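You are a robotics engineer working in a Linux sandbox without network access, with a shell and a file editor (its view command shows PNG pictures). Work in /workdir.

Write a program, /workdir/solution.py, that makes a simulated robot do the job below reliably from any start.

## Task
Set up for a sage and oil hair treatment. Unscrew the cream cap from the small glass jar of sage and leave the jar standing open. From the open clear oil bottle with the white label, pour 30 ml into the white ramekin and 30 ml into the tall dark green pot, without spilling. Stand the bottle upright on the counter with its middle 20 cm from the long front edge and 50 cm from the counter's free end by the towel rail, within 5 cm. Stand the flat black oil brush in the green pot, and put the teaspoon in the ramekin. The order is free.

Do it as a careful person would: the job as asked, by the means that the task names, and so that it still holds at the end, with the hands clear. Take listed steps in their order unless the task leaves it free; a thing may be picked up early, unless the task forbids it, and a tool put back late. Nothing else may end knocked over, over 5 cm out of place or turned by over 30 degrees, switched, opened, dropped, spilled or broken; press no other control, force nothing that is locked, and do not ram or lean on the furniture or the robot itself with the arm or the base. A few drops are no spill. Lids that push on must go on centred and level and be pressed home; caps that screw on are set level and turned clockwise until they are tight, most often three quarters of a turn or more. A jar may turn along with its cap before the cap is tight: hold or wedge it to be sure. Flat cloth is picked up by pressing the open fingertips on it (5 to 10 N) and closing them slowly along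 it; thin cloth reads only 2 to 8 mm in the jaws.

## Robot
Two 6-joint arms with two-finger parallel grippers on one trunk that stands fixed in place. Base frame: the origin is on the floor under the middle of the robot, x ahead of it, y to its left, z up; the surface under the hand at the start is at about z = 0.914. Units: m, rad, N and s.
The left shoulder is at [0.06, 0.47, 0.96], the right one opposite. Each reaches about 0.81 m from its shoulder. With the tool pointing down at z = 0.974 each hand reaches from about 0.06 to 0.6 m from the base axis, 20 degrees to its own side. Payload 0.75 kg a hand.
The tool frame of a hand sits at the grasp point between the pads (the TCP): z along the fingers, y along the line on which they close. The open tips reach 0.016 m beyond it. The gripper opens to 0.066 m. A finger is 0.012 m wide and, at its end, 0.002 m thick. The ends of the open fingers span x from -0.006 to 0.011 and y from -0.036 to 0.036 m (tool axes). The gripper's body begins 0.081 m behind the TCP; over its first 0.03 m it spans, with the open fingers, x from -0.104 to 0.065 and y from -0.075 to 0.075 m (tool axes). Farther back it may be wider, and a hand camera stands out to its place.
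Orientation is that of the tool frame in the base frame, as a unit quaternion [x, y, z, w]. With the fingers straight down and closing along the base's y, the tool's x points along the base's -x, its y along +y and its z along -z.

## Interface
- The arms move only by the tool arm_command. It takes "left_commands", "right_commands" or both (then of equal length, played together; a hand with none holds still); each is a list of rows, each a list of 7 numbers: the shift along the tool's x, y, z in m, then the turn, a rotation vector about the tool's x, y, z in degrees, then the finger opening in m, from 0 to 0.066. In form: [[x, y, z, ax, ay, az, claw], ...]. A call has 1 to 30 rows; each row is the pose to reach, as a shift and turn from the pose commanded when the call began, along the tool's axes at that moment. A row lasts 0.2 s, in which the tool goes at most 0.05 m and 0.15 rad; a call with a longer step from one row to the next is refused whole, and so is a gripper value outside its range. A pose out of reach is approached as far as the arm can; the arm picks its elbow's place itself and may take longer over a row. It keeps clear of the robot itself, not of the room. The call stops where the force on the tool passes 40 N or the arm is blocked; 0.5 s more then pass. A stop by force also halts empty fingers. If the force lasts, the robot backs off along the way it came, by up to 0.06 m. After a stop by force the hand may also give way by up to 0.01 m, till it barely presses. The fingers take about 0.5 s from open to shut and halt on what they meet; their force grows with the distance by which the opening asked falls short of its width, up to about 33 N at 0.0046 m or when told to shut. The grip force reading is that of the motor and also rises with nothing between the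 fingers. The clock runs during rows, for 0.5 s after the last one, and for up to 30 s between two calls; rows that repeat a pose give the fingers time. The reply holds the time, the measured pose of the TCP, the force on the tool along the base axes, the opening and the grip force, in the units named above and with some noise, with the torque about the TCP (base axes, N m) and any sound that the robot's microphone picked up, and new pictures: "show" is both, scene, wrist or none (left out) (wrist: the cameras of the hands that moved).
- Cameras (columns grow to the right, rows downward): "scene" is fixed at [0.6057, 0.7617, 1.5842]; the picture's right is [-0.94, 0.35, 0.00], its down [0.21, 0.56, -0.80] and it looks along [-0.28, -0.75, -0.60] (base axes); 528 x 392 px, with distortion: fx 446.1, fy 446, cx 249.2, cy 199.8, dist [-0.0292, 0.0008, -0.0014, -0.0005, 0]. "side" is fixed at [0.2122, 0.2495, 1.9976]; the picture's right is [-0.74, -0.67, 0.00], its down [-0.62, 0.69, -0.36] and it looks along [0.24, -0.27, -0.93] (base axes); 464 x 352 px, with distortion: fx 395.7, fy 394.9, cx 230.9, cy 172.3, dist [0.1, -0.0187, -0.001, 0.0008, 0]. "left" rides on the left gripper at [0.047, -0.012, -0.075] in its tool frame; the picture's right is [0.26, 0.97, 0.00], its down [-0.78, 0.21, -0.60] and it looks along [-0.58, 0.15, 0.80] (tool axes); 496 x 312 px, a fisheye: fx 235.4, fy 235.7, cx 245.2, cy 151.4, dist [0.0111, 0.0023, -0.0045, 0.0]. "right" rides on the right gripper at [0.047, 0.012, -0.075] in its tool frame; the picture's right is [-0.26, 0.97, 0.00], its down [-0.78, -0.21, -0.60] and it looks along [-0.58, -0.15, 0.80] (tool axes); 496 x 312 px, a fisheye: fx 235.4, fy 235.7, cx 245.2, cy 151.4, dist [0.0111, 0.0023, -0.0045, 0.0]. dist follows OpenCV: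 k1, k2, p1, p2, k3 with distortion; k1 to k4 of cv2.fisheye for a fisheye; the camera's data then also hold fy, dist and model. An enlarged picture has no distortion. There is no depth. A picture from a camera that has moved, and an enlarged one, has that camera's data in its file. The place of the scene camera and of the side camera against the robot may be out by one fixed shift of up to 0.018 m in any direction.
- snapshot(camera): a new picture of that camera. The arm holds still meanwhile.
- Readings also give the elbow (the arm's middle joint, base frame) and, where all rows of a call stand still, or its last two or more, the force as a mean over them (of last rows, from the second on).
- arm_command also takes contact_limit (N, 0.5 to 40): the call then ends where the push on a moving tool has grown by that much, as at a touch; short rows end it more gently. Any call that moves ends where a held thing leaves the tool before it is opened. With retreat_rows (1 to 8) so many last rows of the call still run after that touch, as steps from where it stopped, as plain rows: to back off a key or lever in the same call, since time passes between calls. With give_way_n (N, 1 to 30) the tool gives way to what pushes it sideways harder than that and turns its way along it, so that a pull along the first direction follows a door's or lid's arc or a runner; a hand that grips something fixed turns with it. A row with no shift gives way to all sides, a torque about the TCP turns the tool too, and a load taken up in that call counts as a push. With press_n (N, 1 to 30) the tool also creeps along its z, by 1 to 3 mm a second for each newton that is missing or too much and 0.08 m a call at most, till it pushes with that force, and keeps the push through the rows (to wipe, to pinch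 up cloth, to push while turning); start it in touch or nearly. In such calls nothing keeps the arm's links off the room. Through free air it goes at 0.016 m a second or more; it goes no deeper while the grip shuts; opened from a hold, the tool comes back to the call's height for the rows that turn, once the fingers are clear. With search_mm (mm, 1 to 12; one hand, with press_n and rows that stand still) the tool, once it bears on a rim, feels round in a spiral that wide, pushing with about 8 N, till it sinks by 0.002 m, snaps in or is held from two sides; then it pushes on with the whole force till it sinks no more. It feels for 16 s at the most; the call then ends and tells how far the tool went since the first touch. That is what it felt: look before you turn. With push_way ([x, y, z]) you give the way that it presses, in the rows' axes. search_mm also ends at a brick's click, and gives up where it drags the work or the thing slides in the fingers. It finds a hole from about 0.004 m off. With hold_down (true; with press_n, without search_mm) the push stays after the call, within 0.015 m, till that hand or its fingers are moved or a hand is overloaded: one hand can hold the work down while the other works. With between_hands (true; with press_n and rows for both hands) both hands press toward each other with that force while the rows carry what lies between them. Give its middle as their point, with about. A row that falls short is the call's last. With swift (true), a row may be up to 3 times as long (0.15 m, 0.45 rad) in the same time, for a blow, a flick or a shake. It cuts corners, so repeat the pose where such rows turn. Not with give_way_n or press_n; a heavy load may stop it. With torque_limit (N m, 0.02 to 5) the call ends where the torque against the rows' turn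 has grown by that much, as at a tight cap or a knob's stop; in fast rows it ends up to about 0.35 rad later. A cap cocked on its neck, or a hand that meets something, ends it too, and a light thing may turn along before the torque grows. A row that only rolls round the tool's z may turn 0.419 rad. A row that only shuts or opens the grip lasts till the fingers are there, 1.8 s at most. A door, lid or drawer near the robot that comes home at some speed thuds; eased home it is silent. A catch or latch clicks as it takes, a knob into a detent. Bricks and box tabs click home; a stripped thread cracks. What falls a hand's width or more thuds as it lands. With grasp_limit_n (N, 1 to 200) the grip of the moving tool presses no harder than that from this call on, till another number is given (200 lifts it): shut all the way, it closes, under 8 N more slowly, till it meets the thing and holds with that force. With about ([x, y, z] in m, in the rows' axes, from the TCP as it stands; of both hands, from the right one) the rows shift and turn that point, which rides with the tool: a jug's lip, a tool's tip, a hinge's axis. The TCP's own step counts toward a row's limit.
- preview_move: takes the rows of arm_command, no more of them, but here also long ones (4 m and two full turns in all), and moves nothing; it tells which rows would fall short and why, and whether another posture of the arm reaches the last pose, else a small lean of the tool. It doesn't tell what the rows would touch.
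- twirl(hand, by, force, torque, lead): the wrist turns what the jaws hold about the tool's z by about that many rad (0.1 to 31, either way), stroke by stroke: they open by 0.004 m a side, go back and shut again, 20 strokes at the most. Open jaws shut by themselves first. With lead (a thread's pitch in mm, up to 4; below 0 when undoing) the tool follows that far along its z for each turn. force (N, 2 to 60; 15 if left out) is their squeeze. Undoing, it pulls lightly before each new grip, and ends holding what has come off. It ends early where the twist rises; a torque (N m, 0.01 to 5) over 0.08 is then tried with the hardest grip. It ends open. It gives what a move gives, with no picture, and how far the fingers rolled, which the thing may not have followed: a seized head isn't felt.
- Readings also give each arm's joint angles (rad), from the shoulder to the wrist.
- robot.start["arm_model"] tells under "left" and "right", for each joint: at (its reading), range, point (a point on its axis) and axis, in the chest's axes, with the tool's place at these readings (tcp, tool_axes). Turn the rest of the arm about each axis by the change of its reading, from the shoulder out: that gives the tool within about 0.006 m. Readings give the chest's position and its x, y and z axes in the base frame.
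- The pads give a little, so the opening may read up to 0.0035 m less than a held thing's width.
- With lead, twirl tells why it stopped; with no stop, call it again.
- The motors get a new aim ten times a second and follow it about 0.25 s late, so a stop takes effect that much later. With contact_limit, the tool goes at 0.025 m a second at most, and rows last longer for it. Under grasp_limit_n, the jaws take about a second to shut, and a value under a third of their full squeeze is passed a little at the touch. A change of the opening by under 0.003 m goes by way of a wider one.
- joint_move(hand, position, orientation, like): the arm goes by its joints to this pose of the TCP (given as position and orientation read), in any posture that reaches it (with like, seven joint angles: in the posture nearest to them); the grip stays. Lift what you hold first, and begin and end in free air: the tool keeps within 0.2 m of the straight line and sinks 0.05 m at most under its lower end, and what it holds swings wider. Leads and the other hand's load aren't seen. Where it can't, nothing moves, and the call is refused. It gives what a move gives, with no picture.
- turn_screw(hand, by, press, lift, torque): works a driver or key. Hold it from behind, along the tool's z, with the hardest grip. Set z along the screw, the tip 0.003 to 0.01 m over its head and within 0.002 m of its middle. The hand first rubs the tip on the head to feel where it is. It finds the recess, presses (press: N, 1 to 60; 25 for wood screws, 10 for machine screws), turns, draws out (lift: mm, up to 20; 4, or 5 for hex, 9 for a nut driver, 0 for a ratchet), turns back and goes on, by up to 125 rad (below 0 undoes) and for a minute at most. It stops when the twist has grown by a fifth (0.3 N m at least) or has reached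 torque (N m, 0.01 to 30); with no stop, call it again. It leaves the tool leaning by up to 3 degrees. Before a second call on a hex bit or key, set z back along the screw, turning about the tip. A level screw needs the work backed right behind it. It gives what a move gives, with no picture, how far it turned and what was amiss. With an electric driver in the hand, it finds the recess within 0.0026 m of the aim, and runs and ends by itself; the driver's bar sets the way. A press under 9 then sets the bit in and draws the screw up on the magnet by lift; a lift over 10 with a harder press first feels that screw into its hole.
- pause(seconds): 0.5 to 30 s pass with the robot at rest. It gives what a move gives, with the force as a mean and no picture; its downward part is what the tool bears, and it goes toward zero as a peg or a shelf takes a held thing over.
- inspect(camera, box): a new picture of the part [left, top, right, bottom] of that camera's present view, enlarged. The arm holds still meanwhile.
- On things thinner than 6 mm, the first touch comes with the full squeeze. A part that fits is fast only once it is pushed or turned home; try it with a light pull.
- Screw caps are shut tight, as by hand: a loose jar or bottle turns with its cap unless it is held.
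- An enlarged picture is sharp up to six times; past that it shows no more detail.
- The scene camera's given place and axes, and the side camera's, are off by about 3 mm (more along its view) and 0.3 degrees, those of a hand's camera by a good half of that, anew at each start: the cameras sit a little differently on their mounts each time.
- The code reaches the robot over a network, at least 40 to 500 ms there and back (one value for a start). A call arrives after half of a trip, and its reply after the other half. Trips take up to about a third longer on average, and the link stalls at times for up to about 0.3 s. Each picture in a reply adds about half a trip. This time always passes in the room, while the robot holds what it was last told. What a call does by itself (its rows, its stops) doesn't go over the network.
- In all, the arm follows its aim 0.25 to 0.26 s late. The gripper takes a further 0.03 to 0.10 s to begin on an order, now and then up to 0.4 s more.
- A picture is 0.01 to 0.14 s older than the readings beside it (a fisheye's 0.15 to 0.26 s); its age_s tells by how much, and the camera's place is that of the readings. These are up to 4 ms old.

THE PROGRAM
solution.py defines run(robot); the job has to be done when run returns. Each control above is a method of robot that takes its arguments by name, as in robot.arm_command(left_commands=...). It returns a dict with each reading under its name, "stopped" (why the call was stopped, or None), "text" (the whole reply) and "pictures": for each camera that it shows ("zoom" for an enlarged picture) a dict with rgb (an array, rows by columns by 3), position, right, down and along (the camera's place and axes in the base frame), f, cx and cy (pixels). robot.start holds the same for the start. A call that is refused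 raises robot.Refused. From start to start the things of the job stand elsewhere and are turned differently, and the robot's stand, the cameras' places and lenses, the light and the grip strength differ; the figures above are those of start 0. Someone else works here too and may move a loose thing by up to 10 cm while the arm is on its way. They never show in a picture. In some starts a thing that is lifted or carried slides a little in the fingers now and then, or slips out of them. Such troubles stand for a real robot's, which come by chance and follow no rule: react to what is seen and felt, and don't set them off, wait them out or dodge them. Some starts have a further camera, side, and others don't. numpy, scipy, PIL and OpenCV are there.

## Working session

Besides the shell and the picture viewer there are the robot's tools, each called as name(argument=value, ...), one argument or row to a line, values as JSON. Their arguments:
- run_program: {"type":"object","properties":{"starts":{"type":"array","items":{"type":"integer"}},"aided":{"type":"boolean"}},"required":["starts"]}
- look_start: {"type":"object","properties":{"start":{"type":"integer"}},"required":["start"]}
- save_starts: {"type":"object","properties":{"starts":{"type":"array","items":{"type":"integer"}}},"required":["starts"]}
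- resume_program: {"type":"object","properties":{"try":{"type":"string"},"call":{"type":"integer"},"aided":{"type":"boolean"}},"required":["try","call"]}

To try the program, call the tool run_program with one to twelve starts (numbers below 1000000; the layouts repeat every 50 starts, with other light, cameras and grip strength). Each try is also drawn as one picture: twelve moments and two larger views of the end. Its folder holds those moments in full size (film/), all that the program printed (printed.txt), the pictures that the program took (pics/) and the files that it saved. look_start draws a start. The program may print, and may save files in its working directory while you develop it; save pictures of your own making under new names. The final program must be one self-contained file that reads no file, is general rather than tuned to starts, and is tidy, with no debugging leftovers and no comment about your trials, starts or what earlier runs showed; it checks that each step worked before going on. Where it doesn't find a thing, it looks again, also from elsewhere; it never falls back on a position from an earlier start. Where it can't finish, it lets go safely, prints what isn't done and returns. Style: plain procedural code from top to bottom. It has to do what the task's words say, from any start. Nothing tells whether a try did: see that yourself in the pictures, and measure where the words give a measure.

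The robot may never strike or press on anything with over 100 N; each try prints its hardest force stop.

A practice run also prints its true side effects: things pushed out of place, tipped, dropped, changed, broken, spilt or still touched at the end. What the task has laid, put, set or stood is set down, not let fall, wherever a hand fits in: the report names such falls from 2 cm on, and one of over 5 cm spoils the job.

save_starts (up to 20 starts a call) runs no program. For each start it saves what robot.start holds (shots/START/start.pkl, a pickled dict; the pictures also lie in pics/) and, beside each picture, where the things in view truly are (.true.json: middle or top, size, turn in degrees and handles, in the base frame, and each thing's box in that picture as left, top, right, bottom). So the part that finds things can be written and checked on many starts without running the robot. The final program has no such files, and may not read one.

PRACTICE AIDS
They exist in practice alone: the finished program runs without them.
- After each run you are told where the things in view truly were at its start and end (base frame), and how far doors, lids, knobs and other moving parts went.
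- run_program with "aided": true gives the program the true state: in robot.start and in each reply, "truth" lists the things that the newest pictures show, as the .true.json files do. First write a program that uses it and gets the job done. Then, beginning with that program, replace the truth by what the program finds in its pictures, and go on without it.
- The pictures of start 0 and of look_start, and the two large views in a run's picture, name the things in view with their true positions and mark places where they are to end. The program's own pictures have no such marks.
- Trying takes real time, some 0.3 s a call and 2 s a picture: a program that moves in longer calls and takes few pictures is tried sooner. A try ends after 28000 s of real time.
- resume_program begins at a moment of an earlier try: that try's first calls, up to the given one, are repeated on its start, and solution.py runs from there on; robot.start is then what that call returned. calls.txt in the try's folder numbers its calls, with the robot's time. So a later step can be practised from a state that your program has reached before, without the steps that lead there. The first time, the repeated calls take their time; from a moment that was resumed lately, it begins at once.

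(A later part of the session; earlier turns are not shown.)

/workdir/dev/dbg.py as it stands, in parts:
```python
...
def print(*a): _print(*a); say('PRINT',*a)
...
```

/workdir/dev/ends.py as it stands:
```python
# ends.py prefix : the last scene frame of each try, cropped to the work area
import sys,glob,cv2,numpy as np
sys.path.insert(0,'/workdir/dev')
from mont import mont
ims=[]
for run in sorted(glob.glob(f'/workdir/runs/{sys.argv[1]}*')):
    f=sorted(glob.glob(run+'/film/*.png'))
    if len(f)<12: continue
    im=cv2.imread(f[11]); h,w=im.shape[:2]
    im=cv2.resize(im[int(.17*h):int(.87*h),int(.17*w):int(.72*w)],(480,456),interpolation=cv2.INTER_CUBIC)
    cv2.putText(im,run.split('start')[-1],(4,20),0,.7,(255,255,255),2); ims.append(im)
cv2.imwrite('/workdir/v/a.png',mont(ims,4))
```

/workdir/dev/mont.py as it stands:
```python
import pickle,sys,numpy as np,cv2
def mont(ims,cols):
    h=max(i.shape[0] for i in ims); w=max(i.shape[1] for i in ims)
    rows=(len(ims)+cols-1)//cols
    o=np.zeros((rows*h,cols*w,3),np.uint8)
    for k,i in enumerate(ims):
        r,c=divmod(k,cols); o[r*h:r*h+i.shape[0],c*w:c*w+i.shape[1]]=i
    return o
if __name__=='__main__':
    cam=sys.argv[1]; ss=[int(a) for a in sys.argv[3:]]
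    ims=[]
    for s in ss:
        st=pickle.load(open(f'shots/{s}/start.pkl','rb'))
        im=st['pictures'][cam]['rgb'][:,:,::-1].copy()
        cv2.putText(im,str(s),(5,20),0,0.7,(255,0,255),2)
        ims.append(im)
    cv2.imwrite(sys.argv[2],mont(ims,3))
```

run_program(
  starts=[647,648,649,650,651,652,653,654,655,656,657,658],
)

```text
start 647: the program ran to its end; ended at 666 s after 462 calls; force stops 0; side effects: none; picture: runs/037_start647/film.png
truly, at the start (base frame, m): sage jar middle [0.43, -0.333, 0.961], turned 69.0 degrees; coconut oil bottle middle [0.563, -0.199, 0.984], turned -26.0 degrees; oil dish middle [0.619, -0.048, 0.937], turned -20.0 degrees; brush pot middle [0.463, 0.053, 0.964], turned 114.0 degrees; counter front top [0.485, -0.5, 0.914], turned -180.0 degrees; oil brush middle [0.442, 0.187, 0.918], turned -150.0 degrees; teaspoon middle [0.403, -0.127, 0.921], turned 137.0 degrees; spice jar lid middle [0.43, -0.333, 1.005], turned 69.0 degrees
truly, at the end (base frame, m): sage jar middle [0.431, -0.332, 0.961], turned 69.0 degrees; coconut oil bottle middle [0.544, -0.224, 0.984], turned 123.0 degrees; oil dish middle [0.619, -0.048, 0.937], turned -20.0 degrees; brush pot middle [0.463, 0.053, 0.964], turned 114.0 degrees; counter front top [0.485, -0.5, 0.914], turned -180.0 degrees; oil brush middle [0.485, 0.06, 1.013], turned -163.0 degrees; teaspoon middle [0.629, -0.078, 0.956], turned 96.0 degrees; spice jar lid middle [0.558, -0.342, 0.922], turned 7.0 degrees
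truly, parts that move: black clip lever turns from 0 (shut) to 34 (open) degrees: -0 at the start, -0 to -0 on the way, -0 at the end; pink clip lever turns from 0 (shut) to 34 (open) degrees: -0 at the start, -0 to -0 on the way, -0 at the end; teal clip lever turns from 0 (shut) to 34 (open) degrees: -0 at the start, -0 to -0 on the way, -0 at the end; top end chest drawer slides from 0 (shut) to 455 (open) mm: 0 at the start, 0 to 0 on the way, 0 at the end; curling iron clamp turns from 0 (shut) to 24 (open) degrees: -0 at the start, -0 to -0 on the way, -0 at the end; second end chest drawer slides from 0 (shut) to 455 (open) mm: 0 at the start, 0 to 0 on the way, 0 at the end; brown claw clip wing turns from 0 (shut) to 58 (open) degrees: -0 at the start, -0 to -0 on the way, -0 at the end
Poured, by the level in the bottle: 31.8 ml into the ramekin, 29.8 ml into the pot.
All done.

start 648: the program ran to its end; ended at 987 s after 660 calls; force stops 0; side effects: none; picture: runs/037_start648/film.png
truly, at the start (base frame, m): sage jar middle [0.495, -0.253, 0.961], turned -52.0 degrees; coconut oil bottle middle [0.549, -0.045, 0.984], turned -61.0 degrees; oil dish middle [0.57, 0.05, 0.937], turned 180.0 degrees; brush pot middle [0.541, 0.168, 0.964], turned 62.0 degrees; counter front top [0.485, -0.4, 0.914], turned -180.0 degrees; oil brush middle [0.398, 0.244, 0.918], turned 62.0 degrees; teaspoon middle [0.426, -0.006, 0.921], turned 79.0 degrees; spice jar lid middle [0.495, -0.253, 1.005], turned -52.0 degrees
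truly, at the end (base frame, m): sage jar middle [0.495, -0.255, 0.961], turned -41.0 degrees; coconut oil bottle middle [0.534, -0.112, 0.984], turned 102.0 degrees; oil dish middle [0.57, 0.05, 0.937], turned 180.0 degrees; brush pot middle [0.534, 0.167, 0.964], turned 49.0 degrees; counter front top [0.485, -0.4, 0.914], turned -180.0 degrees; oil brush middle [0.543, 0.146, 1.013], turned 113.0 degrees; teaspoon middle [0.603, 0.04, 0.957], turned 159.0 degrees; spice jar lid middle [0.41, -0.27, 0.922], turned -86.0 degrees
truly, parts that move: pink clip lever turns from 0 (shut) to 34 (open) degrees: -0 at the start, -0 to -0 on the way, -0 at the end; black clip lever turns from 0 (shut) to 34 (open) degrees: -0 at the start, -0 to -0 on the way, -0 at the end; teal clip lever turns from 0 (shut) to 34 (open) degrees: -0 at the start, -0 to -0 on the way, -0 at the end; top end chest drawer slides from 0 (shut) to 455 (open) mm: 0 at the start, 0 to 0 on the way, 0 at the end; brown claw clip wing turns from 0 (shut) to 58 (open) degrees: -0 at the start, -0 to -0 on the way, -0 at the end; curling iron clamp turns from 0 (shut) to 24 (open) degrees: -0 at the start, -0 to -0 on the way, -0 at the end; curling iron dial turns from 0 (shut) to 240 (open) degrees: 0 at the start, 0 to 0 on the way, 0 at the end
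While trying to pour 30 ml into the ramekin: the left hand has no room or reach.
While trying to pour 30 ml into the ramekin: the bottle is no longer where it was.
Poured, by the level in the bottle: 29.1 ml into the ramekin, 28.9 ml into the pot.
All done.

start 649: the program ran to its end; ended at 808 s after 618 calls; force stops 0; side effects: none; picture: runs/037_start649/film.png
truly, at the start (base frame, m): sage jar middle [0.51, -0.363, 0.961], turned -156.0 degrees; coconut oil bottle middle [0.512, -0.102, 0.984], turned 136.0 degrees; oil dish middle [0.552, 0.017, 0.937], turned 6.0 degrees; brush pot middle [0.49, 0.132, 0.964], turned -15.0 degrees; counter front top [0.435, -0.45, 0.914], turned -180.0 degrees; oil brush middle [0.366, 0.231, 0.918], turned 110.0 degrees; teaspoon middle [0.375, -0.06, 0.921], turned -150.0 degrees; spice jar lid middle [0.51, -0.363, 1.005], turned -156.0 degrees
truly, at the end (base frame, m): sage jar middle [0.508, -0.361, 0.961], turned -156.0 degrees; coconut oil bottle middle [0.499, -0.173, 0.984], turned -10.0 degrees; oil dish middle [0.552, 0.017, 0.937], turned 6.0 degrees; brush pot middle [0.49, 0.132, 0.964], turned -15.0 degrees; counter front top [0.435, -0.45, 0.914], turned -180.0 degrees; oil brush middle [0.486, 0.109, 1.013], turned 79.0 degrees; teaspoon middle [0.552, 0.045, 0.955], turned -74.0 degrees
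truly, parts that move: black clip lever turns from 0 (shut) to 34 (open) degrees: -0 at the start, -0 to -0 on the way, -0 at the end; pink clip lever turns from 0 (shut) to 34 (open) degrees: -0 at the start, -0 to -0 on the way, -0 at the end; teal clip lever turns from 0 (shut) to 34 (open) degrees: -0 at the start, -0 to -0 on the way, -0 at the end; brown claw clip wing turns from 0 (shut) to 58 (open) degrees: -0 at the start, -0 to -0 on the way, -0 at the end; top end chest drawer slides from 0 (shut) to 455 (open) mm: 0 at the start, 0 to 0 on the way, 0 at the end; curling iron clamp turns from 0 (shut) to 24 (open) degrees: -0 at the start, -0 to -0 on the way, -0 at the end; second end chest drawer slides from 0 (shut) to 455 (open) mm: 0 at the start, 0 to 0 on the way, 0 at the end; curling iron dial turns from 0 (shut) to 240 (open) degrees: 0 at the start, 0 to 0 on the way, 0 at the end
While trying to put the teaspoon in the ramekin: the fingers missed the spoon.
Poured, by the level in the bottle: 29.0 ml into the ramekin, 30.3 ml into the pot.
All done.

start 650: the program ran to its end; ended at 949 s after 699 calls; force stops 1, the hardest at 40 N; side effects: none; picture: runs/037_start650/film.png
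truly, at the start (base frame, m): sage jar middle [0.553, -0.291, 0.961], turned 159.0 degrees; coconut oil bottle middle [0.503, -0.215, 0.984], turned 53.0 degrees; oil dish middle [0.494, -0.027, 0.937], turned -139.0 degrees; brush pot middle [0.404, 0.085, 0.964], turned -174.0 degrees; counter front top [0.435, -0.45, 0.914], turned -180.0 degrees; oil brush middle [0.515, 0.261, 0.918], turned -8.0 degrees; teaspoon middle [0.348, -0.034, 0.921], turned -179.0 degrees; spice jar lid middle [0.553, -0.291, 1.005], turned 159.0 degrees
truly, at the end (base frame, m): sage jar middle [0.549, -0.29, 0.961], turned 150.0 degrees; coconut oil bottle middle [0.501, -0.176, 0.984], turned -11.0 degrees; oil dish middle [0.494, -0.027, 0.937], turned -139.0 degrees; brush pot middle [0.404, 0.085, 0.964], turned -174.0 degrees; counter front top [0.435, -0.45, 0.914], turned -180.0 degrees; oil brush middle [0.397, 0.063, 1.013], turned 72.0 degrees; teaspoon middle [0.527, -0.014, 0.957], turned -162.0 degrees; spice jar lid middle [0.358, -0.233, 0.922], turned 121.0 degrees
truly, parts that move: black clip lever turns from 0 (shut) to 34 (open) degrees: -0 at the start, -0 to -0 on the way, -0 at the end; pink clip lever turns from 0 (shut) to 34 (open) degrees: -0 at the start, -0 to -0 on the way, -0 at the end; teal clip lever turns from 0 (shut) to 34 (open) degrees: -0 at the start, -0 to -0 on the way, -0 at the end; brown claw clip wing turns from 0 (shut) to 58 (open) degrees: -0 at the start, -0 to -0 on the way, -0 at the end; curling iron clamp turns from 0 (shut) to 24 (open) degrees: -0 at the start, -0 to -0 on the way, -0 at the end; top end chest drawer slides from 0 (shut) to 455 (open) mm: 0 at the start, 0 to 0 on the way, 0 at the end; curling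 iron dial turns from 0 (shut) to 240 (open) degrees: 0 at the start, 0 to 0 on the way, 0 at the end
While trying to pour 30 ml into the ramekin: the bottle is no longer where it was.
While trying to pour 30 ml into the ramekin: the bottle is no longer where it was.
While trying to pour 30 ml into the ramekin: the bottle is no longer where it was.
While trying to pour 30 ml into the ramekin: the bottle is no longer where it was.
While trying to pour 30 ml into the ramekin: the bottle is no longer where it was.
While trying to pour 30 ml into the pot: the bottle is no longer where it was.
Poured, by the level in the bottle: 28.9 ml into the ramekin, 30.8 ml into the pot.
All done.

start 651: the program ran to its end; ended at 611 s after 429 calls; force stops 0; side effects: none; picture: runs/037_start651/film.png
truly, at the start (base frame, m): sage jar middle [0.423, -0.34, 0.961], turned -13.0 degrees; coconut oil bottle middle [0.448, -0.15, 0.984], turned 50.0 degrees; oil dish middle [0.438, 0.004, 0.937], turned 14.0 degrees; brush pot middle [0.45, 0.11, 0.964], turned -180.0 degrees; counter front top [0.385, -0.45, 0.914], turned -180.0 degrees; oil brush middle [0.37, 0.242, 0.918], turned 132.0 degrees; teaspoon middle [0.331, -0.131, 0.921], turned 35.0 degrees; spice jar lid middle [0.423, -0.34, 1.005], turned -13.0 degrees; hair lock middle [0.71, -0.489, 1.208]; hair lock middle [0.71, -0.478, 1.212]; hair lock middle [0.71, -0.467, 1.217]; hair lock middle [0.71, -0.5, 1.213]; hair lock middle [0.71, -0.457, 1.224]; hair lock middle [0.71, -0.511, 1.213]; hair lock middle [0.71, -0.522, 1.214]; hair lock middle [0.71, -0.533, 1.218]
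truly, at the end (base frame, m): sage jar middle [0.426, -0.342, 0.961], turned -14.0 degrees; coconut oil bottle middle [0.445, -0.169, 0.984], turned 34.0 degrees; oil dish middle [0.438, 0.004, 0.937], turned 14.0 degrees; brush pot middle [0.45, 0.11, 0.964], turned -180.0 degrees; counter front top [0.385, -0.45, 0.914], turned -180.0 degrees; oil brush middle [0.473, 0.109, 1.013], turned 174.0 degrees; teaspoon middle [0.469, -0.009, 0.956], turned 160.0 degrees
truly, parts that move: black clip lever turns from 0 (shut) to 34 (open) degrees: -0 at the start, -0 to -0 on the way, -0 at the end; pink clip lever turns from 0 (shut) to 34 (open) degrees: -0 at the start, -0 to -0 on the way, -0 at the end; teal clip lever turns from 0 (shut) to 34 (open) degrees: -0 at the start, -0 to -0 on the way, -0 at the end; brown claw clip wing turns from 0 (shut) to 58 (open) degrees: -0 at the start, -0 to -0 on the way, -0 at the end; curling iron clamp turns from 0 (shut) to 24 (open) degrees: -0 at the start, -0 to -0 on the way, -0 at the end; curling iron dial turns from 0 (shut) to 240 (open) degrees: 0 at the start, 0 to 0 on the way, 0 at the end; second end chest drawer slides from 0 (shut) to 455 (open) mm: 0 at the start, 0 to 0 on the way, 0 at the end; top end chest drawer slides from 0 (shut) to 455 (open) mm: 0 at the start, 0 to 0 on the way, 0 at the end
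Poured, by the level in the bottle: 29.5 ml into the ramekin, 29.2 ml into the pot.
All done.

start 652: the program ran to its end; ended at 647 s after 441 calls; force stops 0; side effects: none; picture: runs/037_start652/film.png
truly, at the start (base frame, m): sage jar middle [0.409, -0.297, 0.961], turned 73.0 degrees; coconut oil bottle middle [0.44, -0.168, 0.984], turned 41.0 degrees; oil dish middle [0.459, -0.057, 0.937], turned 68.0 degrees; brush pot middle [0.47, 0.058, 0.964], turned -164.0 degrees; counter front top [0.385, -0.5, 0.914], turned -180.0 degrees; oil brush middle [0.464, 0.208, 0.918], turned -124.0 degrees; teaspoon middle [0.334, 0.041, 0.921], turned -111.0 degrees; spice jar lid middle [0.409, -0.297, 1.005], turned 73.0 degrees; pink clip lever middle [0.62, -0.35, 0.929], turned to -0.0 degrees (shut 0.0, open 34.0); elastic hair tie middle [0.634, -0.441, 0.916]; hair lock middle [0.71, -0.507, 1.224]; hair lock middle [0.71, -0.517, 1.217]; hair lock middle [0.71, -0.528, 1.212]; sectioning clip middle [0.62, -0.35, 0.922], turned -172.0 degrees; hair lock middle [0.71, -0.539, 1.208]; hair lock middle [0.71, -0.55, 1.213]
truly, at the end (base frame, m): sage jar middle [0.412, -0.299, 0.961], turned 73.0 degrees; coconut oil bottle middle [0.446, -0.205, 0.984], turned 19.0 degrees; oil dish middle [0.459, -0.057, 0.937], turned 68.0 degrees; brush pot middle [0.47, 0.058, 0.964], turned -164.0 degrees; counter front top [0.385, -0.5, 0.914], turned -180.0 degrees; oil brush middle [0.492, 0.065, 1.013], turned -163.0 degrees; teaspoon middle [0.479, -0.047, 0.963], turned -160.0 degrees
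truly, parts that move: pink clip lever turns from 0 (shut) to 34 (open) degrees: -0 at the start, -0 to -0 on the way, -0 at the end; black clip lever turns from 0 (shut) to 34 (open) degrees: -0 at the start, -0 to -0 on the way, -0 at the end; teal clip lever turns from 0 (shut) to 34 (open) degrees: -0 at the start, -0 to -0 on the way, -0 at the end; curling iron clamp turns from 0 (shut) to 24 (open) degrees: -0 at the start, -0 to -0 on the way, -0 at the end; curling iron dial turns from 0 (shut) to 240 (open) degrees: 0 at the start, 0 to 0 on the way, 0 at the end; second end chest drawer slides from 0 (shut) to 455 (open) mm: 0 at the start, 0 to 0 on the way, 0 at the end; brown claw clip wing turns from 0 (shut) to 58 (open) degrees: -0 at the start, -0 to -0 on the way, -0 at the end; top end chest drawer slides from 0 (shut) to 455 (open) mm: 0 at the start, 0 to 0 on the way, 0 at the end
Poured, by the level in the bottle: 28.6 ml into the ramekin, 29.1 ml into the pot.
All done.

start 653: the program ran to its end; ended at 785 s after 543 calls; force stops 0; side effects: none; picture: runs/037_start653/film.png
truly, at the start (base frame, m): sage jar middle [0.559, -0.31, 0.961], turned -1.0 degrees; coconut oil bottle middle [0.543, -0.194, 0.984], turned 64.0 degrees; oil dish middle [0.598, -0.019, 0.937], turned -166.0 degrees; brush pot middle [0.598, 0.219, 0.964], turned -21.0 degrees; counter front top [0.485, -0.45, 0.914], turned -180.0 degrees; oil brush middle [0.465, 0.187, 0.918], turned 89.0 degrees; teaspoon middle [0.403, -0.072, 0.921], turned -11.0 degrees; spice jar lid middle [0.559, -0.31, 1.005], turned -1.0 degrees
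truly, at the end (base frame, m): sage jar middle [0.56, -0.311, 0.961], turned -1.0 degrees; coconut oil bottle middle [0.549, -0.168, 0.984], turned 79.0 degrees; oil dish middle [0.598, -0.019, 0.937], turned -166.0 degrees; brush pot middle [0.598, 0.219, 0.964], turned -22.0 degrees; counter front top [0.485, -0.45, 0.914], turned -180.0 degrees; oil brush middle [0.596, 0.196, 1.013], turned 85.0 degrees; teaspoon middle [0.582, 0.014, 0.957], turned -53.0 degrees; spice jar lid middle [0.409, -0.263, 0.922], turned -36.0 degrees
truly, parts that move: black clip lever turns from 0 (shut) to 34 (open) degrees: -0 at the start, -0 to -0 on the way, -0 at the end; pink clip lever turns from 0 (shut) to 34 (open) degrees: -0 at the start, -0 to -0 on the way, -0 at the end; teal clip lever turns from 0 (shut) to 34 (open) degrees: -0 at the start, -0 to -0 on the way, -0 at the end; brown claw clip wing turns from 0 (shut) to 58 (open) degrees: -0 at the start, -0 to -0 on the way, -0 at the end; top end chest drawer slides from 0 (shut) to 455 (open) mm: 0 at the start, 0 to 0 on the way, 0 at the end; curling iron clamp turns from 0 (shut) to 24 (open) degrees: -0 at the start, -0 to -0 on the way, -0 at the end; second end chest drawer slides from 0 (shut) to 455 (open) mm: 0 at the start, 0 to 0 on the way, 0 at the end; curling iron dial turns from 0 (shut) to 240 (open) degrees: 0 at the start, 0 to 0 on the way, 0 at the end
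Poured, by the level in the bottle: 29.4 ml into the ramekin, 31.1 ml into the pot.
All done.

start 654: the program ran to its end; ended at 808 s after 509 calls; force stops 0; side effects: none; picture: runs/037_start654/film.png
truly, at the start (base frame, m): sage jar middle [0.377, -0.299, 0.961], turned -143.0 degrees; coconut oil bottle middle [0.455, -0.175, 0.984], turned 130.0 degrees; oil dish middle [0.432, 0.026, 0.937], turned 87.0 degrees; brush pot middle [0.462, 0.188, 0.964], turned 85.0 degrees; counter front top [0.385, -0.4, 0.914], turned -180.0 degrees; oil brush middle [0.327, 0.282, 0.918], turned 1.0 degrees; teaspoon middle [0.302, -0.07, 0.921], turned 141.0 degrees; spice jar lid middle [0.377, -0.299, 1.005], turned -143.0 degrees; hair lock middle [0.71, -0.461, 1.213]; hair lock middle [0.71, -0.472, 1.214]; hair lock middle [0.71, -0.45, 1.213]; hair lock middle [0.71, -0.439, 1.208]; hair lock middle [0.71, -0.483, 1.218]; hair lock middle [0.71, -0.493, 1.222]; hair lock middle [0.71, -0.428, 1.212]; hair lock middle [0.71, -0.417, 1.217]
truly, at the end (base frame, m): sage jar middle [0.377, -0.299, 0.961], turned -142.0 degrees; coconut oil bottle middle [0.446, -0.126, 0.984], turned 131.0 degrees; oil dish middle [0.432, 0.026, 0.937], turned 87.0 degrees; brush pot middle [0.462, 0.188, 0.964], turned 85.0 degrees; counter front top [0.385, -0.4, 0.914], turned -180.0 degrees; oil brush middle [0.455, 0.166, 1.013], turned 72.0 degrees; teaspoon middle [0.457, 0.047, 0.956], turned -141.0 degrees; spice jar lid middle [0.485, -0.241, 0.922], turned 160.0 degrees
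truly, parts that move: pink clip lever turns from 0 (shut) to 34 (open) degrees: -0 at the start, -0 to -0 on the way, -0 at the end; black clip lever turns from 0 (shut) to 34 (open) degrees: -0 at the start, -0 to -0 on the way, -0 at the end; teal clip lever turns from 0 (shut) to 34 (open) degrees: -0 at the start, -0 to -0 on the way, -0 at the end; brown claw clip wing turns from 0 (shut) to 58 (open) degrees: -0 at the start, -0 to -0 on the way, -0 at the end; curling iron clamp turns from 0 (shut) to 24 (open) degrees: -0 at the start, -0 to -0 on the way, -0 at the end; curling iron dial turns from 0 (shut) to 240 (open) degrees: 0 at the start, 0 to 0 on the way, 0 at the end; top end chest drawer slides from 0 (shut) to 455 (open) mm: 0 at the start, 0 to 0 on the way, 0 at the end; second end chest drawer slides from 0 (shut) to 455 (open) mm: 0 at the start, 0 to 0 on the way, 0 at the end
While trying to stand the brush in the pot: the brush has been moved.
Poured, by the level in the bottle: 29.5 ml into the ramekin, 28.6 ml into the pot.
All done.

start 655: the program ran to its end; ended at 888 s after 606 calls; force stops 0; side effects: none; picture: runs/037_start655/film.png
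truly, at the start (base frame, m): sage jar middle [0.494, -0.121, 0.961], turned -63.0 degrees; coconut oil bottle middle [0.616, -0.177, 0.984], turned 71.0 degrees; oil dish middle [0.587, 0.095, 0.937], turned -82.0 degrees; brush pot middle [0.617, 0.229, 0.964], turned -66.0 degrees; counter front top [0.535, -0.35, 0.914], turned -180.0 degrees; oil brush middle [0.584, 0.345, 0.918], turned 159.0 degrees; teaspoon middle [0.484, 0.119, 0.921], turned -77.0 degrees; spice jar lid middle [0.494, -0.121, 1.005], turned -63.0 degrees
truly, at the end (base frame, m): sage jar middle [0.495, -0.121, 0.961], turned -63.0 degrees; coconut oil bottle middle [0.596, -0.074, 0.984], turned -27.0 degrees; oil dish middle [0.587, 0.095, 0.937], turned -81.0 degrees; brush pot middle [0.617, 0.229, 0.964], turned -66.0 degrees; counter front top [0.535, -0.35, 0.914], turned -180.0 degrees; oil brush middle [0.638, 0.239, 1.013], turned -156.0 degrees; teaspoon middle [0.563, 0.075, 0.955], turned 40.0 degrees; spice jar lid middle [0.513, -0.222, 0.922], turned -119.0 degrees
truly, parts that move: pink clip lever turns from 0 (shut) to 34 (open) degrees: -0 at the start, -0 to -0 on the way, -0 at the end; black clip lever turns from 0 (shut) to 34 (open) degrees: -0 at the start, -0 to -0 on the way, -0 at the end; teal clip lever turns from 0 (shut) to 34 (open) degrees: -0 at the start, -0 to -0 on the way, -0 at the end; brown claw clip wing turns from 0 (shut) to 58 (open) degrees: -0 at the start, -0 to -0 on the way, -0 at the end; top end chest drawer slides from 0 (shut) to 455 (open) mm: 0 at the start, 0 to 0 on the way, 0 at the end; curling iron clamp turns from 0 (shut) to 24 (open) degrees: -0 at the start, -0 to -0 on the way, -0 at the end; curling iron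 dial turns from 0 (shut) to 240 (open) degrees: 0 at the start, 0 to 0 on the way, 0 at the end
While trying to pour 30 ml into the pot: the bottle has shifted in the fingers.
While trying to stand the brush in the pot: the brush slipped out of the fingers.
Poured, by the level in the bottle: 29.6 ml into the ramekin, 29.0 ml into the pot.
All done.

start 656: the program ran to its end; ended at 807 s after 522 calls; force stops 0; side effects: none; picture: runs/037_start656/film.png
truly, at the start (base frame, m): sage jar middle [0.454, -0.375, 0.961], turned -115.0 degrees; coconut oil bottle middle [0.498, -0.23, 0.984], turned -118.0 degrees; oil dish middle [0.489, 0.039, 0.937], turned -96.0 degrees; brush pot middle [0.383, 0.09, 0.964], turned -126.0 degrees; counter front top [0.435, -0.5, 0.914], turned -180.0 degrees; oil brush middle [0.435, 0.178, 0.918], turned 1.0 degrees; teaspoon middle [0.388, -0.11, 0.921], turned 33.0 degrees; spice jar lid middle [0.454, -0.375, 1.005], turned -115.0 degrees
truly, at the end (base frame, m): sage jar middle [0.455, -0.376, 0.961], turned -116.0 degrees; coconut oil bottle middle [0.501, -0.222, 0.984], turned 147.0 degrees; oil dish middle [0.489, 0.039, 0.937], turned -96.0 degrees; brush pot middle [0.383, 0.09, 0.964], turned -126.0 degrees; counter front top [0.435, -0.5, 0.914], turned -180.0 degrees; oil brush middle [0.374, 0.069, 1.013], turned 67.0 degrees; teaspoon middle [0.518, 0.028, 0.955], turned 161.0 degrees
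truly, parts that move: black clip lever turns from 0 (shut) to 34 (open) degrees: -0 at the start, -0 to -0 on the way, -0 at the end; pink clip lever turns from 0 (shut) to 34 (open) degrees: -0 at the start, -0 to -0 on the way, -0 at the end; teal clip lever turns from 0 (shut) to 34 (open) degrees: -0 at the start, -0 to -0 on the way, -0 at the end; brown claw clip wing turns from 0 (shut) to 58 (open) degrees: -0 at the start, -0 to -0 on the way, -0 at the end; top end chest drawer slides from 0 (shut) to 455 (open) mm: 0 at the start, 0 to 0 on the way, 0 at the end; curling iron clamp turns from 0 (shut) to 24 (open) degrees: -0 at the start, -0 to -0 on the way, -0 at the end; second end chest drawer slides from 0 (shut) to 455 (open) mm: 0 at the start, 0 to 0 on the way, 0 at the end; curling iron dial turns from 0 (shut) to 240 (open) degrees: 0 at the start, 0 to 0 on the way, 0 at the end
While trying to pour 30 ml into the pot: the oil's level does not show.
Poured, by the level in the bottle: 28.9 ml into the ramekin, 29.1 ml into the pot.
All done.

start 657: the program ran to its end; ended at 803 s after 534 calls; force stops 0; side effects: none; picture: runs/037_start657/film.png
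truly, at the start (base frame, m): sage jar middle [0.412, -0.176, 0.961], turned 145.0 degrees; coconut oil bottle middle [0.502, -0.167, 0.984], turned 47.0 degrees; oil dish middle [0.531, 0.04, 0.937], turned 4.0 degrees; brush pot middle [0.538, 0.172, 0.964], turned -26.0 degrees; counter front top [0.435, -0.4, 0.914], turned -180.0 degrees; oil brush middle [0.45, 0.277, 0.918], turned 166.0 degrees; teaspoon middle [0.36, -0.02, 0.921], turned -178.0 degrees; spice jar lid middle [0.412, -0.176, 1.005], turned 145.0 degrees
truly, at the end (base frame, m): sage jar middle [0.412, -0.176, 0.961], turned 145.0 degrees; coconut oil bottle middle [0.499, -0.125, 0.984], turned 88.0 degrees; oil dish middle [0.531, 0.041, 0.937], turned 3.0 degrees; brush pot middle [0.538, 0.172, 0.964], turned -26.0 degrees; counter front top [0.435, -0.4, 0.914], turned -180.0 degrees; oil brush middle [0.56, 0.178, 1.014], turned -162.0 degrees; teaspoon middle [0.565, 0.029, 0.957], turned 158.0 degrees; spice jar lid middle [0.358, -0.243, 0.922], turned 90.0 degrees
truly, parts that move: pink clip lever turns from 0 (shut) to 34 (open) degrees: -0 at the start, -0 to -0 on the way, -0 at the end; black clip lever turns from 0 (shut) to 34 (open) degrees: -0 at the start, -0 to -0 on the way, -0 at the end; teal clip lever turns from 0 (shut) to 34 (open) degrees: -0 at the start, -0 to -0 on the way, -0 at the end; brown claw clip wing turns from 0 (shut) to 58 (open) degrees: -0 at the start, -0 to -0 on the way, -0 at the end; curling iron clamp turns from 0 (shut) to 24 (open) degrees: -0 at the start, -0 to -0 on the way, -0 at the end; top end chest drawer slides from 0 (shut) to 455 (open) mm: 0 at the start, 0 to 0 on the way, 0 at the end; curling iron dial turns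 from 0 (shut) to 240 (open) degrees: 0 at the start, 0 to 0 on the way, 0 at the end
Poured, by the level in the bottle: 30.3 ml into the ramekin, 29.6 ml into the pot.
All done.

start 658: the program ran to its end; ended at 745 s after 477 calls; force stops 0; side effects: none; picture: runs/037_start658/film.png
truly, at the start (base frame, m): sage jar middle [0.447, -0.344, 0.961], turned 170.0 degrees; coconut oil bottle middle [0.568, -0.178, 0.984], turned 44.0 degrees; oil dish middle [0.531, -0.058, 0.937], turned 2.0 degrees; brush pot middle [0.546, 0.078, 0.964], turned -71.0 degrees; counter front top [0.485, -0.5, 0.914], turned 180.0 degrees; oil brush middle [0.401, 0.139, 0.918], turned -74.0 degrees; teaspoon middle [0.443, -0.107, 0.921], turned -86.0 degrees; spice jar lid middle [0.447, -0.344, 1.005], turned 170.0 degrees
truly, at the end (base frame, m): sage jar middle [0.448, -0.345, 0.961], turned 166.0 degrees; coconut oil bottle middle [0.546, -0.222, 0.984], turned 123.0 degrees; oil dish middle [0.531, -0.058, 0.937], turned 2.0 degrees; brush pot middle [0.546, 0.078, 0.964], turned -71.0 degrees; counter front top [0.485, -0.5, 0.914], turned 180.0 degrees; oil brush middle [0.569, 0.08, 1.013], turned -176.0 degrees; teaspoon middle [0.547, -0.031, 0.956], turned -120.0 degrees; spice jar lid middle [0.523, -0.314, 0.922], turned -23.0 degrees
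truly, parts that move: black clip lever turns from 0 (shut) to 34 (open) degrees: -0 at the start, -0 to -0 on the way, -0 at the end; pink clip lever turns from 0 (shut) to 34 (open) degrees: -0 at the start, -0 to -0 on the way, -0 at the end; teal clip lever turns from 0 (shut) to 34 (open) degrees: -0 at the start, -0 to -0 on the way, -0 at the end; top end chest drawer slides from 0 (shut) to 455 (open) mm: 0 at the start, 0 to 0 on the way, 0 at the end; curling iron clamp turns from 0 (shut) to 24 (open) degrees: -0 at the start, -0 to -0 on the way, -0 at the end; brown claw clip wing turns from 0 (shut) to 58 (open) degrees: -0 at the start, -0 to -0 on the way, -0 at the end; second end chest drawer slides from 0 (shut) to 455 (open) mm: 0 at the start, 0 to 0 on the way, 0 at the end; curling iron dial turns from 0 (shut) to 240 (open) degrees: 0 at the start, 0 to 0 on the way, 0 at the end
Poured, by the level in the bottle: 30.0 ml into the ramekin, 28.8 ml into the pot.
All done.
```

```bash
cd /workdir && md5sum solution.py dev/final_037.py runs/037_start647/solution.py && python3 dev/ends.py 037 && cp v/a.png v/ends037.png && python3 dev/gauges.py 037 0 6 && cp v/a.png v/g1.png && python3 dev/gauges.py 037 6 12 && cp v/a.png v/g2.png; ls runs/037_start652/film
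```

```text
6f83cf245d64bf78659bee66423fb811  solution.py
6f83cf245d64bf78659bee66423fb811  dev/final_037.py
6f83cf245d64bf78659bee66423fb811  runs/037_start647/solution.py
647 10
648 12
649 15
650 10
651 9
652 10
653 10
654 13
655 11
656 9
657 9
658 11
00_0s.png
01_34s.png
02_77s.png
03_102s.png
04_148s.png
05_200s.png
06_309s.png
07_386s.png
08_480s.png
09_523s.png
10_578s.png
11_647s.png
```

View /workdir/v/ends037.png

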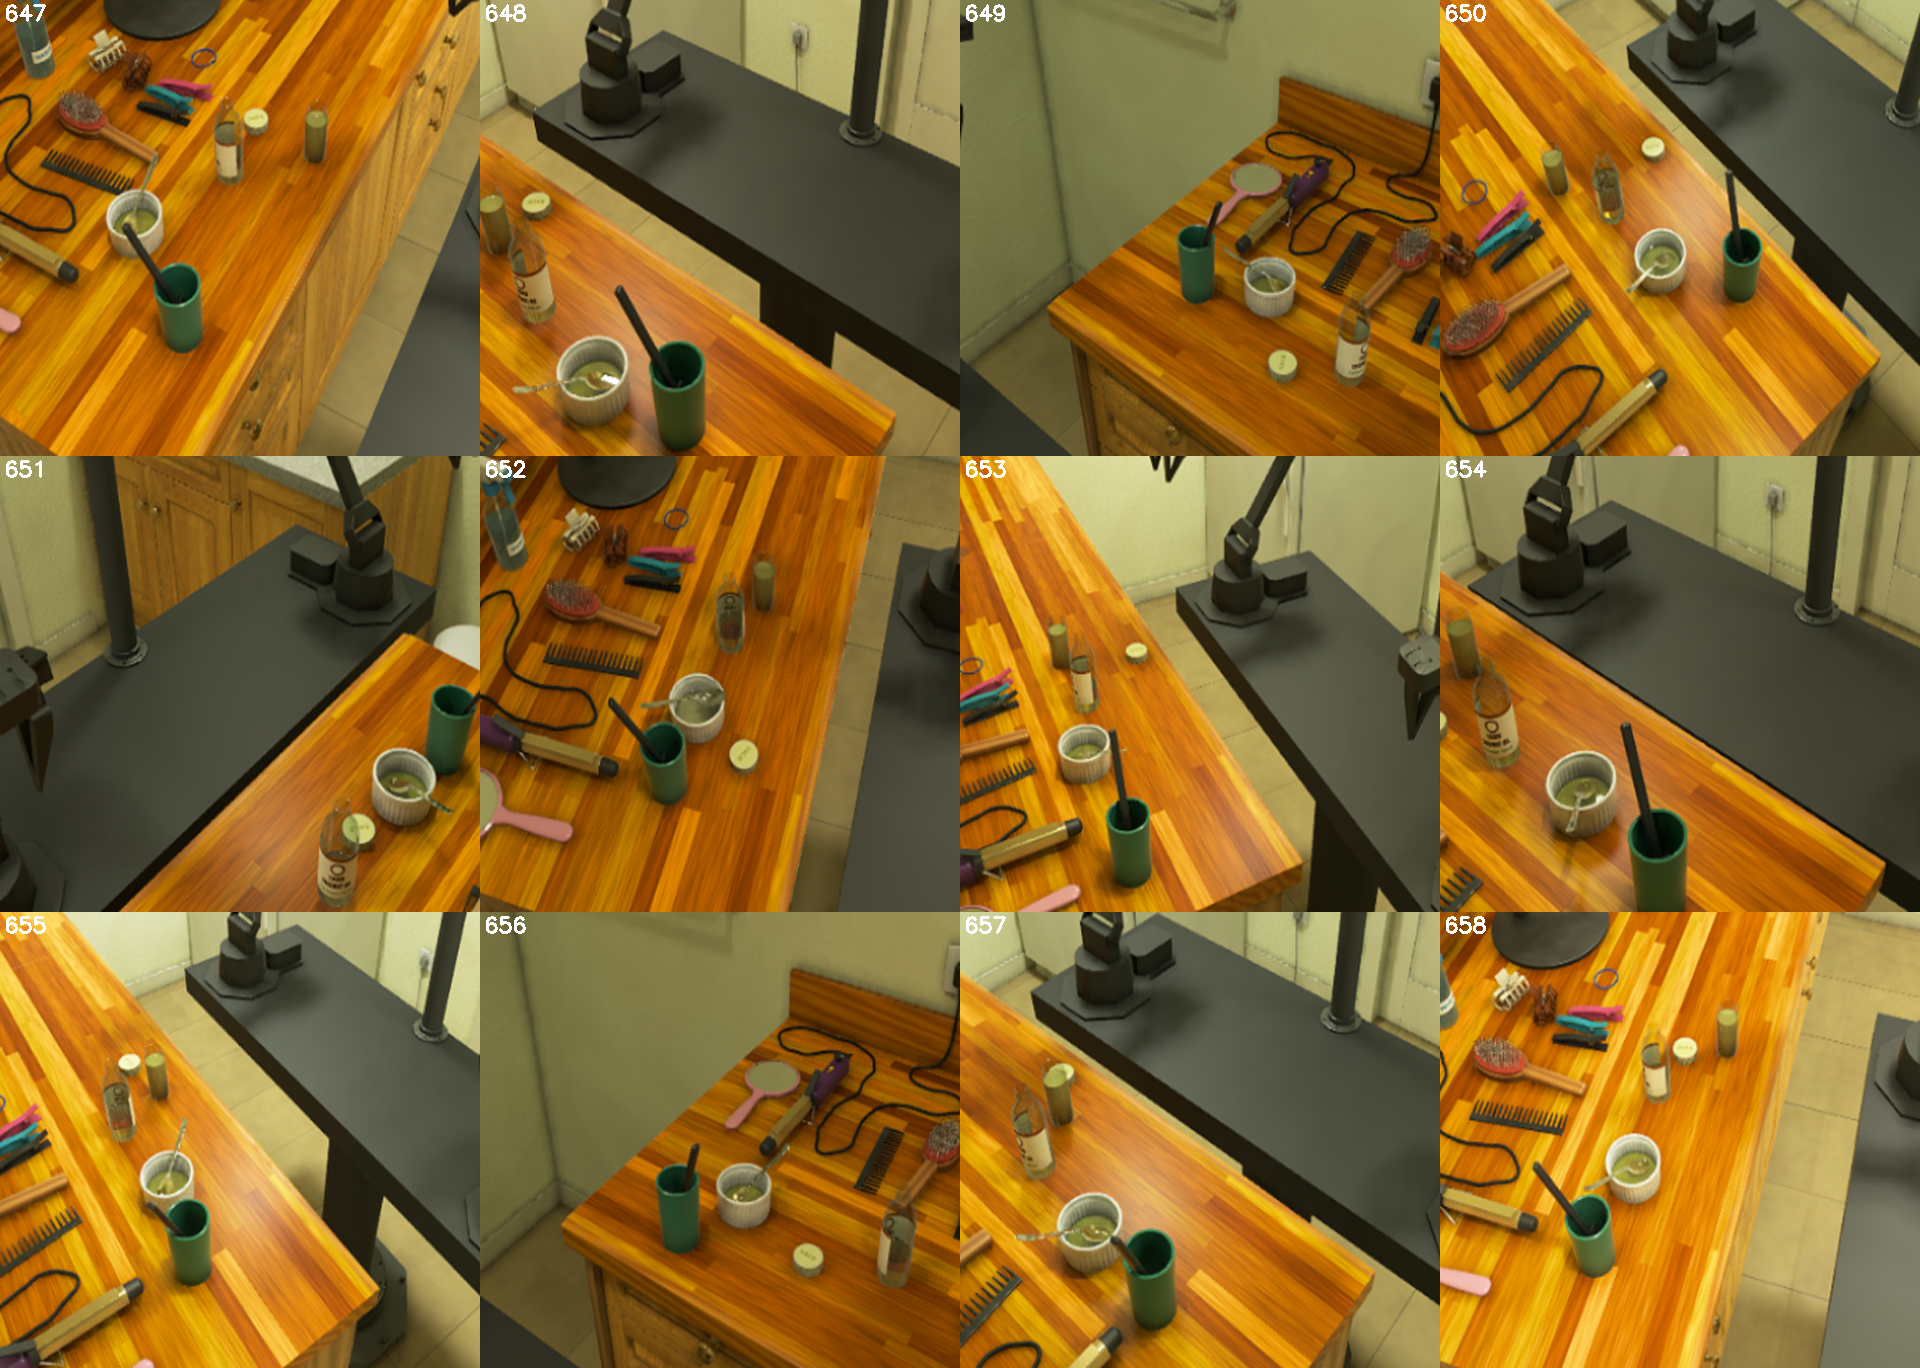

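```bash
cd /workdir && python3 - <<'E'
import glob,os,cv2,sys,json
sys.path.insert(0,'/workdir/dev')
run='/workdir/runs/037_start652'
calls=[l.split() for l in open(run+'/calls.txt')]
shots=[c for c in calls if c[3] in('snapshot','inspect')]
files=sorted([f for f in glob.glob(run+'/pics/*.png') if not os.path.basename(f).startswith('000')],key=lambda f:int(os.path.basename(f).split('_')[0]))
print(' '.join(f"{c[0]}@{c[1]}:{os.path.basename(f)[:-4]}" for c,f in list(zip(shots,files))[60:]))
E
cat dev/seq.py; grep -n "def leaning_in" -B8 -A32 src/d_find.py
```

```text
145@241.0:174_right 148@243.9:177_right 149@244.1:178_zoom 150@244.4:179_zoom 158@261.7:188_right 161@264.8:191_right 162@265.0:192_zoom 163@265.2:193_zoom 171@281.0:202_right 172@281.2:203_scene 173@281.4:204_side 177@290.6:208_right 178@292.7:209_scene 179@292.9:210_side 197@316.4:229_zoom 198@316.7:230_zoom 199@325.2:231_scene 200@325.4:232_side 203@333.2:235_right 206@338.6:238_right 215@348.6:248_right 216@349.0:249_scene 217@349.2:250_side 219@353.8:252_right 220@354.1:253_zoom 221@354.3:254_zoom 231@370.7:265_zoom 232@371.0:266_zoom 233@371.3:267_scene 234@371.5:268_side 236@374.8:270_right 239@377.9:273_right 244@385.9:278_right 245@386.5:279_scene 246@386.7:280_side 248@392.1:282_right 249@392.5:283_scene 250@392.8:284_side 265@412.3:299_scene 266@412.5:300_side 270@421.4:304_left 273@424.2:307_left 278@430.8:312_scene 279@430.9:313_side 281@433.6:315_right 286@437.7:320_right 308@492.4:344_scene 309@492.6:345_side 312@497.2:348_right 313@497.6:349_scene 314@497.8:350_side 332@522.4:368_zoom 333@522.7:369_zoom 334@522.9:370_zoom 335@523.1:371_zoom 336@523.4:372_scene 337@523.6:373_side 339@529.9:375_right 348@540.0:384_right 354@548.8:390_right 355@549.2:391_scene 356@549.5:392_side 358@553.4:394_right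 359@553.9:395_scene 360@554.2:396_side 375@572.9:411_zoom 376@573.1:412_zoom 377@578.2:413_scene 378@578.4:414_side 380@585.1:416_left 385@591.3:421_left 399@605.6:435_left 400@606.0:436_scene 401@606.2:437_side 404@612.8:440_left 405@613.3:441_zoom 406@613.6:442_zoom 417@622.5:453_left 420@626.2:456_left 430@644.6:467_zoom 431@644.8:468_zoom 432@645.1:469_zoom 433@645.3:470_zoom 434@645.5:471_zoom 435@645.8:472_zoom 436@646.0:473_zoom 437@646.2:474_zoom 438@646.5:475_zoom 439@646.7:476_zoom 440@646.9:477_zoom 441@647.1:478_zoom
# seq.py run from to camera-kinds [every]: the pictures of a plain run between two calls
import glob,cv2,sys,numpy as np,os
sys.path.insert(0,'/workdir/dev')
from mont import mont
run='/workdir/runs/'+sys.argv[1]
calls=[l.split() for l in open(run+'/calls.txt')]
shots=[(int(c[0]),c[1]) for c in calls if c[3] in('snapshot','inspect')]
files=sorted([f for f in glob.glob(run+'/pics/*.png') if not os.path.basename(f).startswith('000')],key=lambda f:int(os.path.basename(f).split('_')[0]))
ims=[]
for (n,t),f in zip(shots,files):
    if int(sys.argv[2])<=n<=int(sys.argv[3]) and any(k in os.path.basename(f) for k in sys.argv[4].split(',')):
        im=cv2.resize(cv2.imread(f),(330,220),interpolation=cv2.INTER_AREA); cv2.putText(im,f'{n} t{t} {f.split("_")[-1][:-4]}',(4,16),0,.55,(255,255,255),2); ims.append(im)
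ims=ims[::int(sys.argv[5]) if len(sys.argv)>5 else 1]; print(len(ims))
cv2.imwrite('/workdir/v/a.png',mont(ims[:36],6))
270-    best, found = 0, None
271-    for pose, score in candidates(name, pictures, near):
272-        pose, quality, share = refit(name, pictures, pose)
273-        if quality > max(CLEAR[name], least) and share > 0.3 and quality + score / 2 > best:
274-            best, found = quality + score / 2, pose
275-    return found
276-
277-
278:def leaning_in(name, vessel, pictures):
279-    """The pose in which the pictures best show the thing's handle leaning out over the vessel's rim, and how clearly."""
280-    on_rim, slopes, slide = RESTING[name]
281-    yaw, skew, slope = combos(rad(np.arange(0, 360, 4)), rad(np.arange(-24, 25, 6)), rad(slopes))
282-    rim = shift(S.place[vessel][:3, 3]) @ spin(2, yaw) @ shift(0.006 - ROUND[vessel][0][0], 0, HEIGHT[vessel] + 0.002)
283-    x = np.linspace(FLAT[name][0, 0] + 0.008, on_rim, 14)
284-    handle = np.c_[x, 0 * x, np.interp(x, *FLAT[name][:, [0, 2]].T)]
285-    poses = rim @ spin(2, skew) @ spin(1, slope) @ shift(-handle[-1])
286-    points, scores = apply(poses, handle[:-2]), []
287-    for picture in pictures:
288-        across = np.cross(poses[:, None, :3, 0], points - picture["pose"][:3, 3])
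289-        across *= 0.011 / norm(across, axis=-1, keepdims=True)
290-        left, middle, right = [sample(picture, picture["plain"], points + way * across)[0] for way in (-1, 0, 1)]
291-        colour = sample(picture, picture["colours"][..., int(FLAT[name][0, 3])] * picture["free"], points)[0]
292-        ridge = np.minimum(norm(middle - left, axis=-1), norm(middle - right, axis=-1))
293-        scores.append((np.tanh(ridge / 0.3) * colour).mean(1))
294-    as_put = norm(points[:, 0] - apply(S.place.get(name, np.eye(4)), handle)[0], axis=1) < slide
295-    score = sum(scores) / max(len(scores), 1) * np.where(as_put, 1, 0.85)
296-    return poses[score.argmax()], score.max()
297-
298-
299-def find_counter(pictures):
300-    """Where the wood ends toward the robot and toward the left."""
301-    grid = map_grid(2)
302-    wood = np.full(grid.shape[:2], np.nan)
303-    for picture in pictures:
304-        image, seen = sample(picture, np.dstack([picture["colours"][..., SOLID], picture["free"]]), grid)
305-        seen &= (image[..., 1] > 0.9) & (pixel_size(picture, grid) < 0.008)
306-        wood = np.fmin(wood, np.where(seen, 1 - 2 * image[..., 0], np.nan))
307-    wood = np.where(wood > 0, wood, np.nan_to_num(wood) / (1 + len(pictures))) * (grid[..., 1] > -0.4)
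308-    counter = np.cumsum(np.cumsum(wood[::-1], 0)[::-1], 1)
309-    i, j = np.unravel_index(counter.argmax(), counter.shape)
310-    S.edge, S.end = grid[i, j, :2]
```

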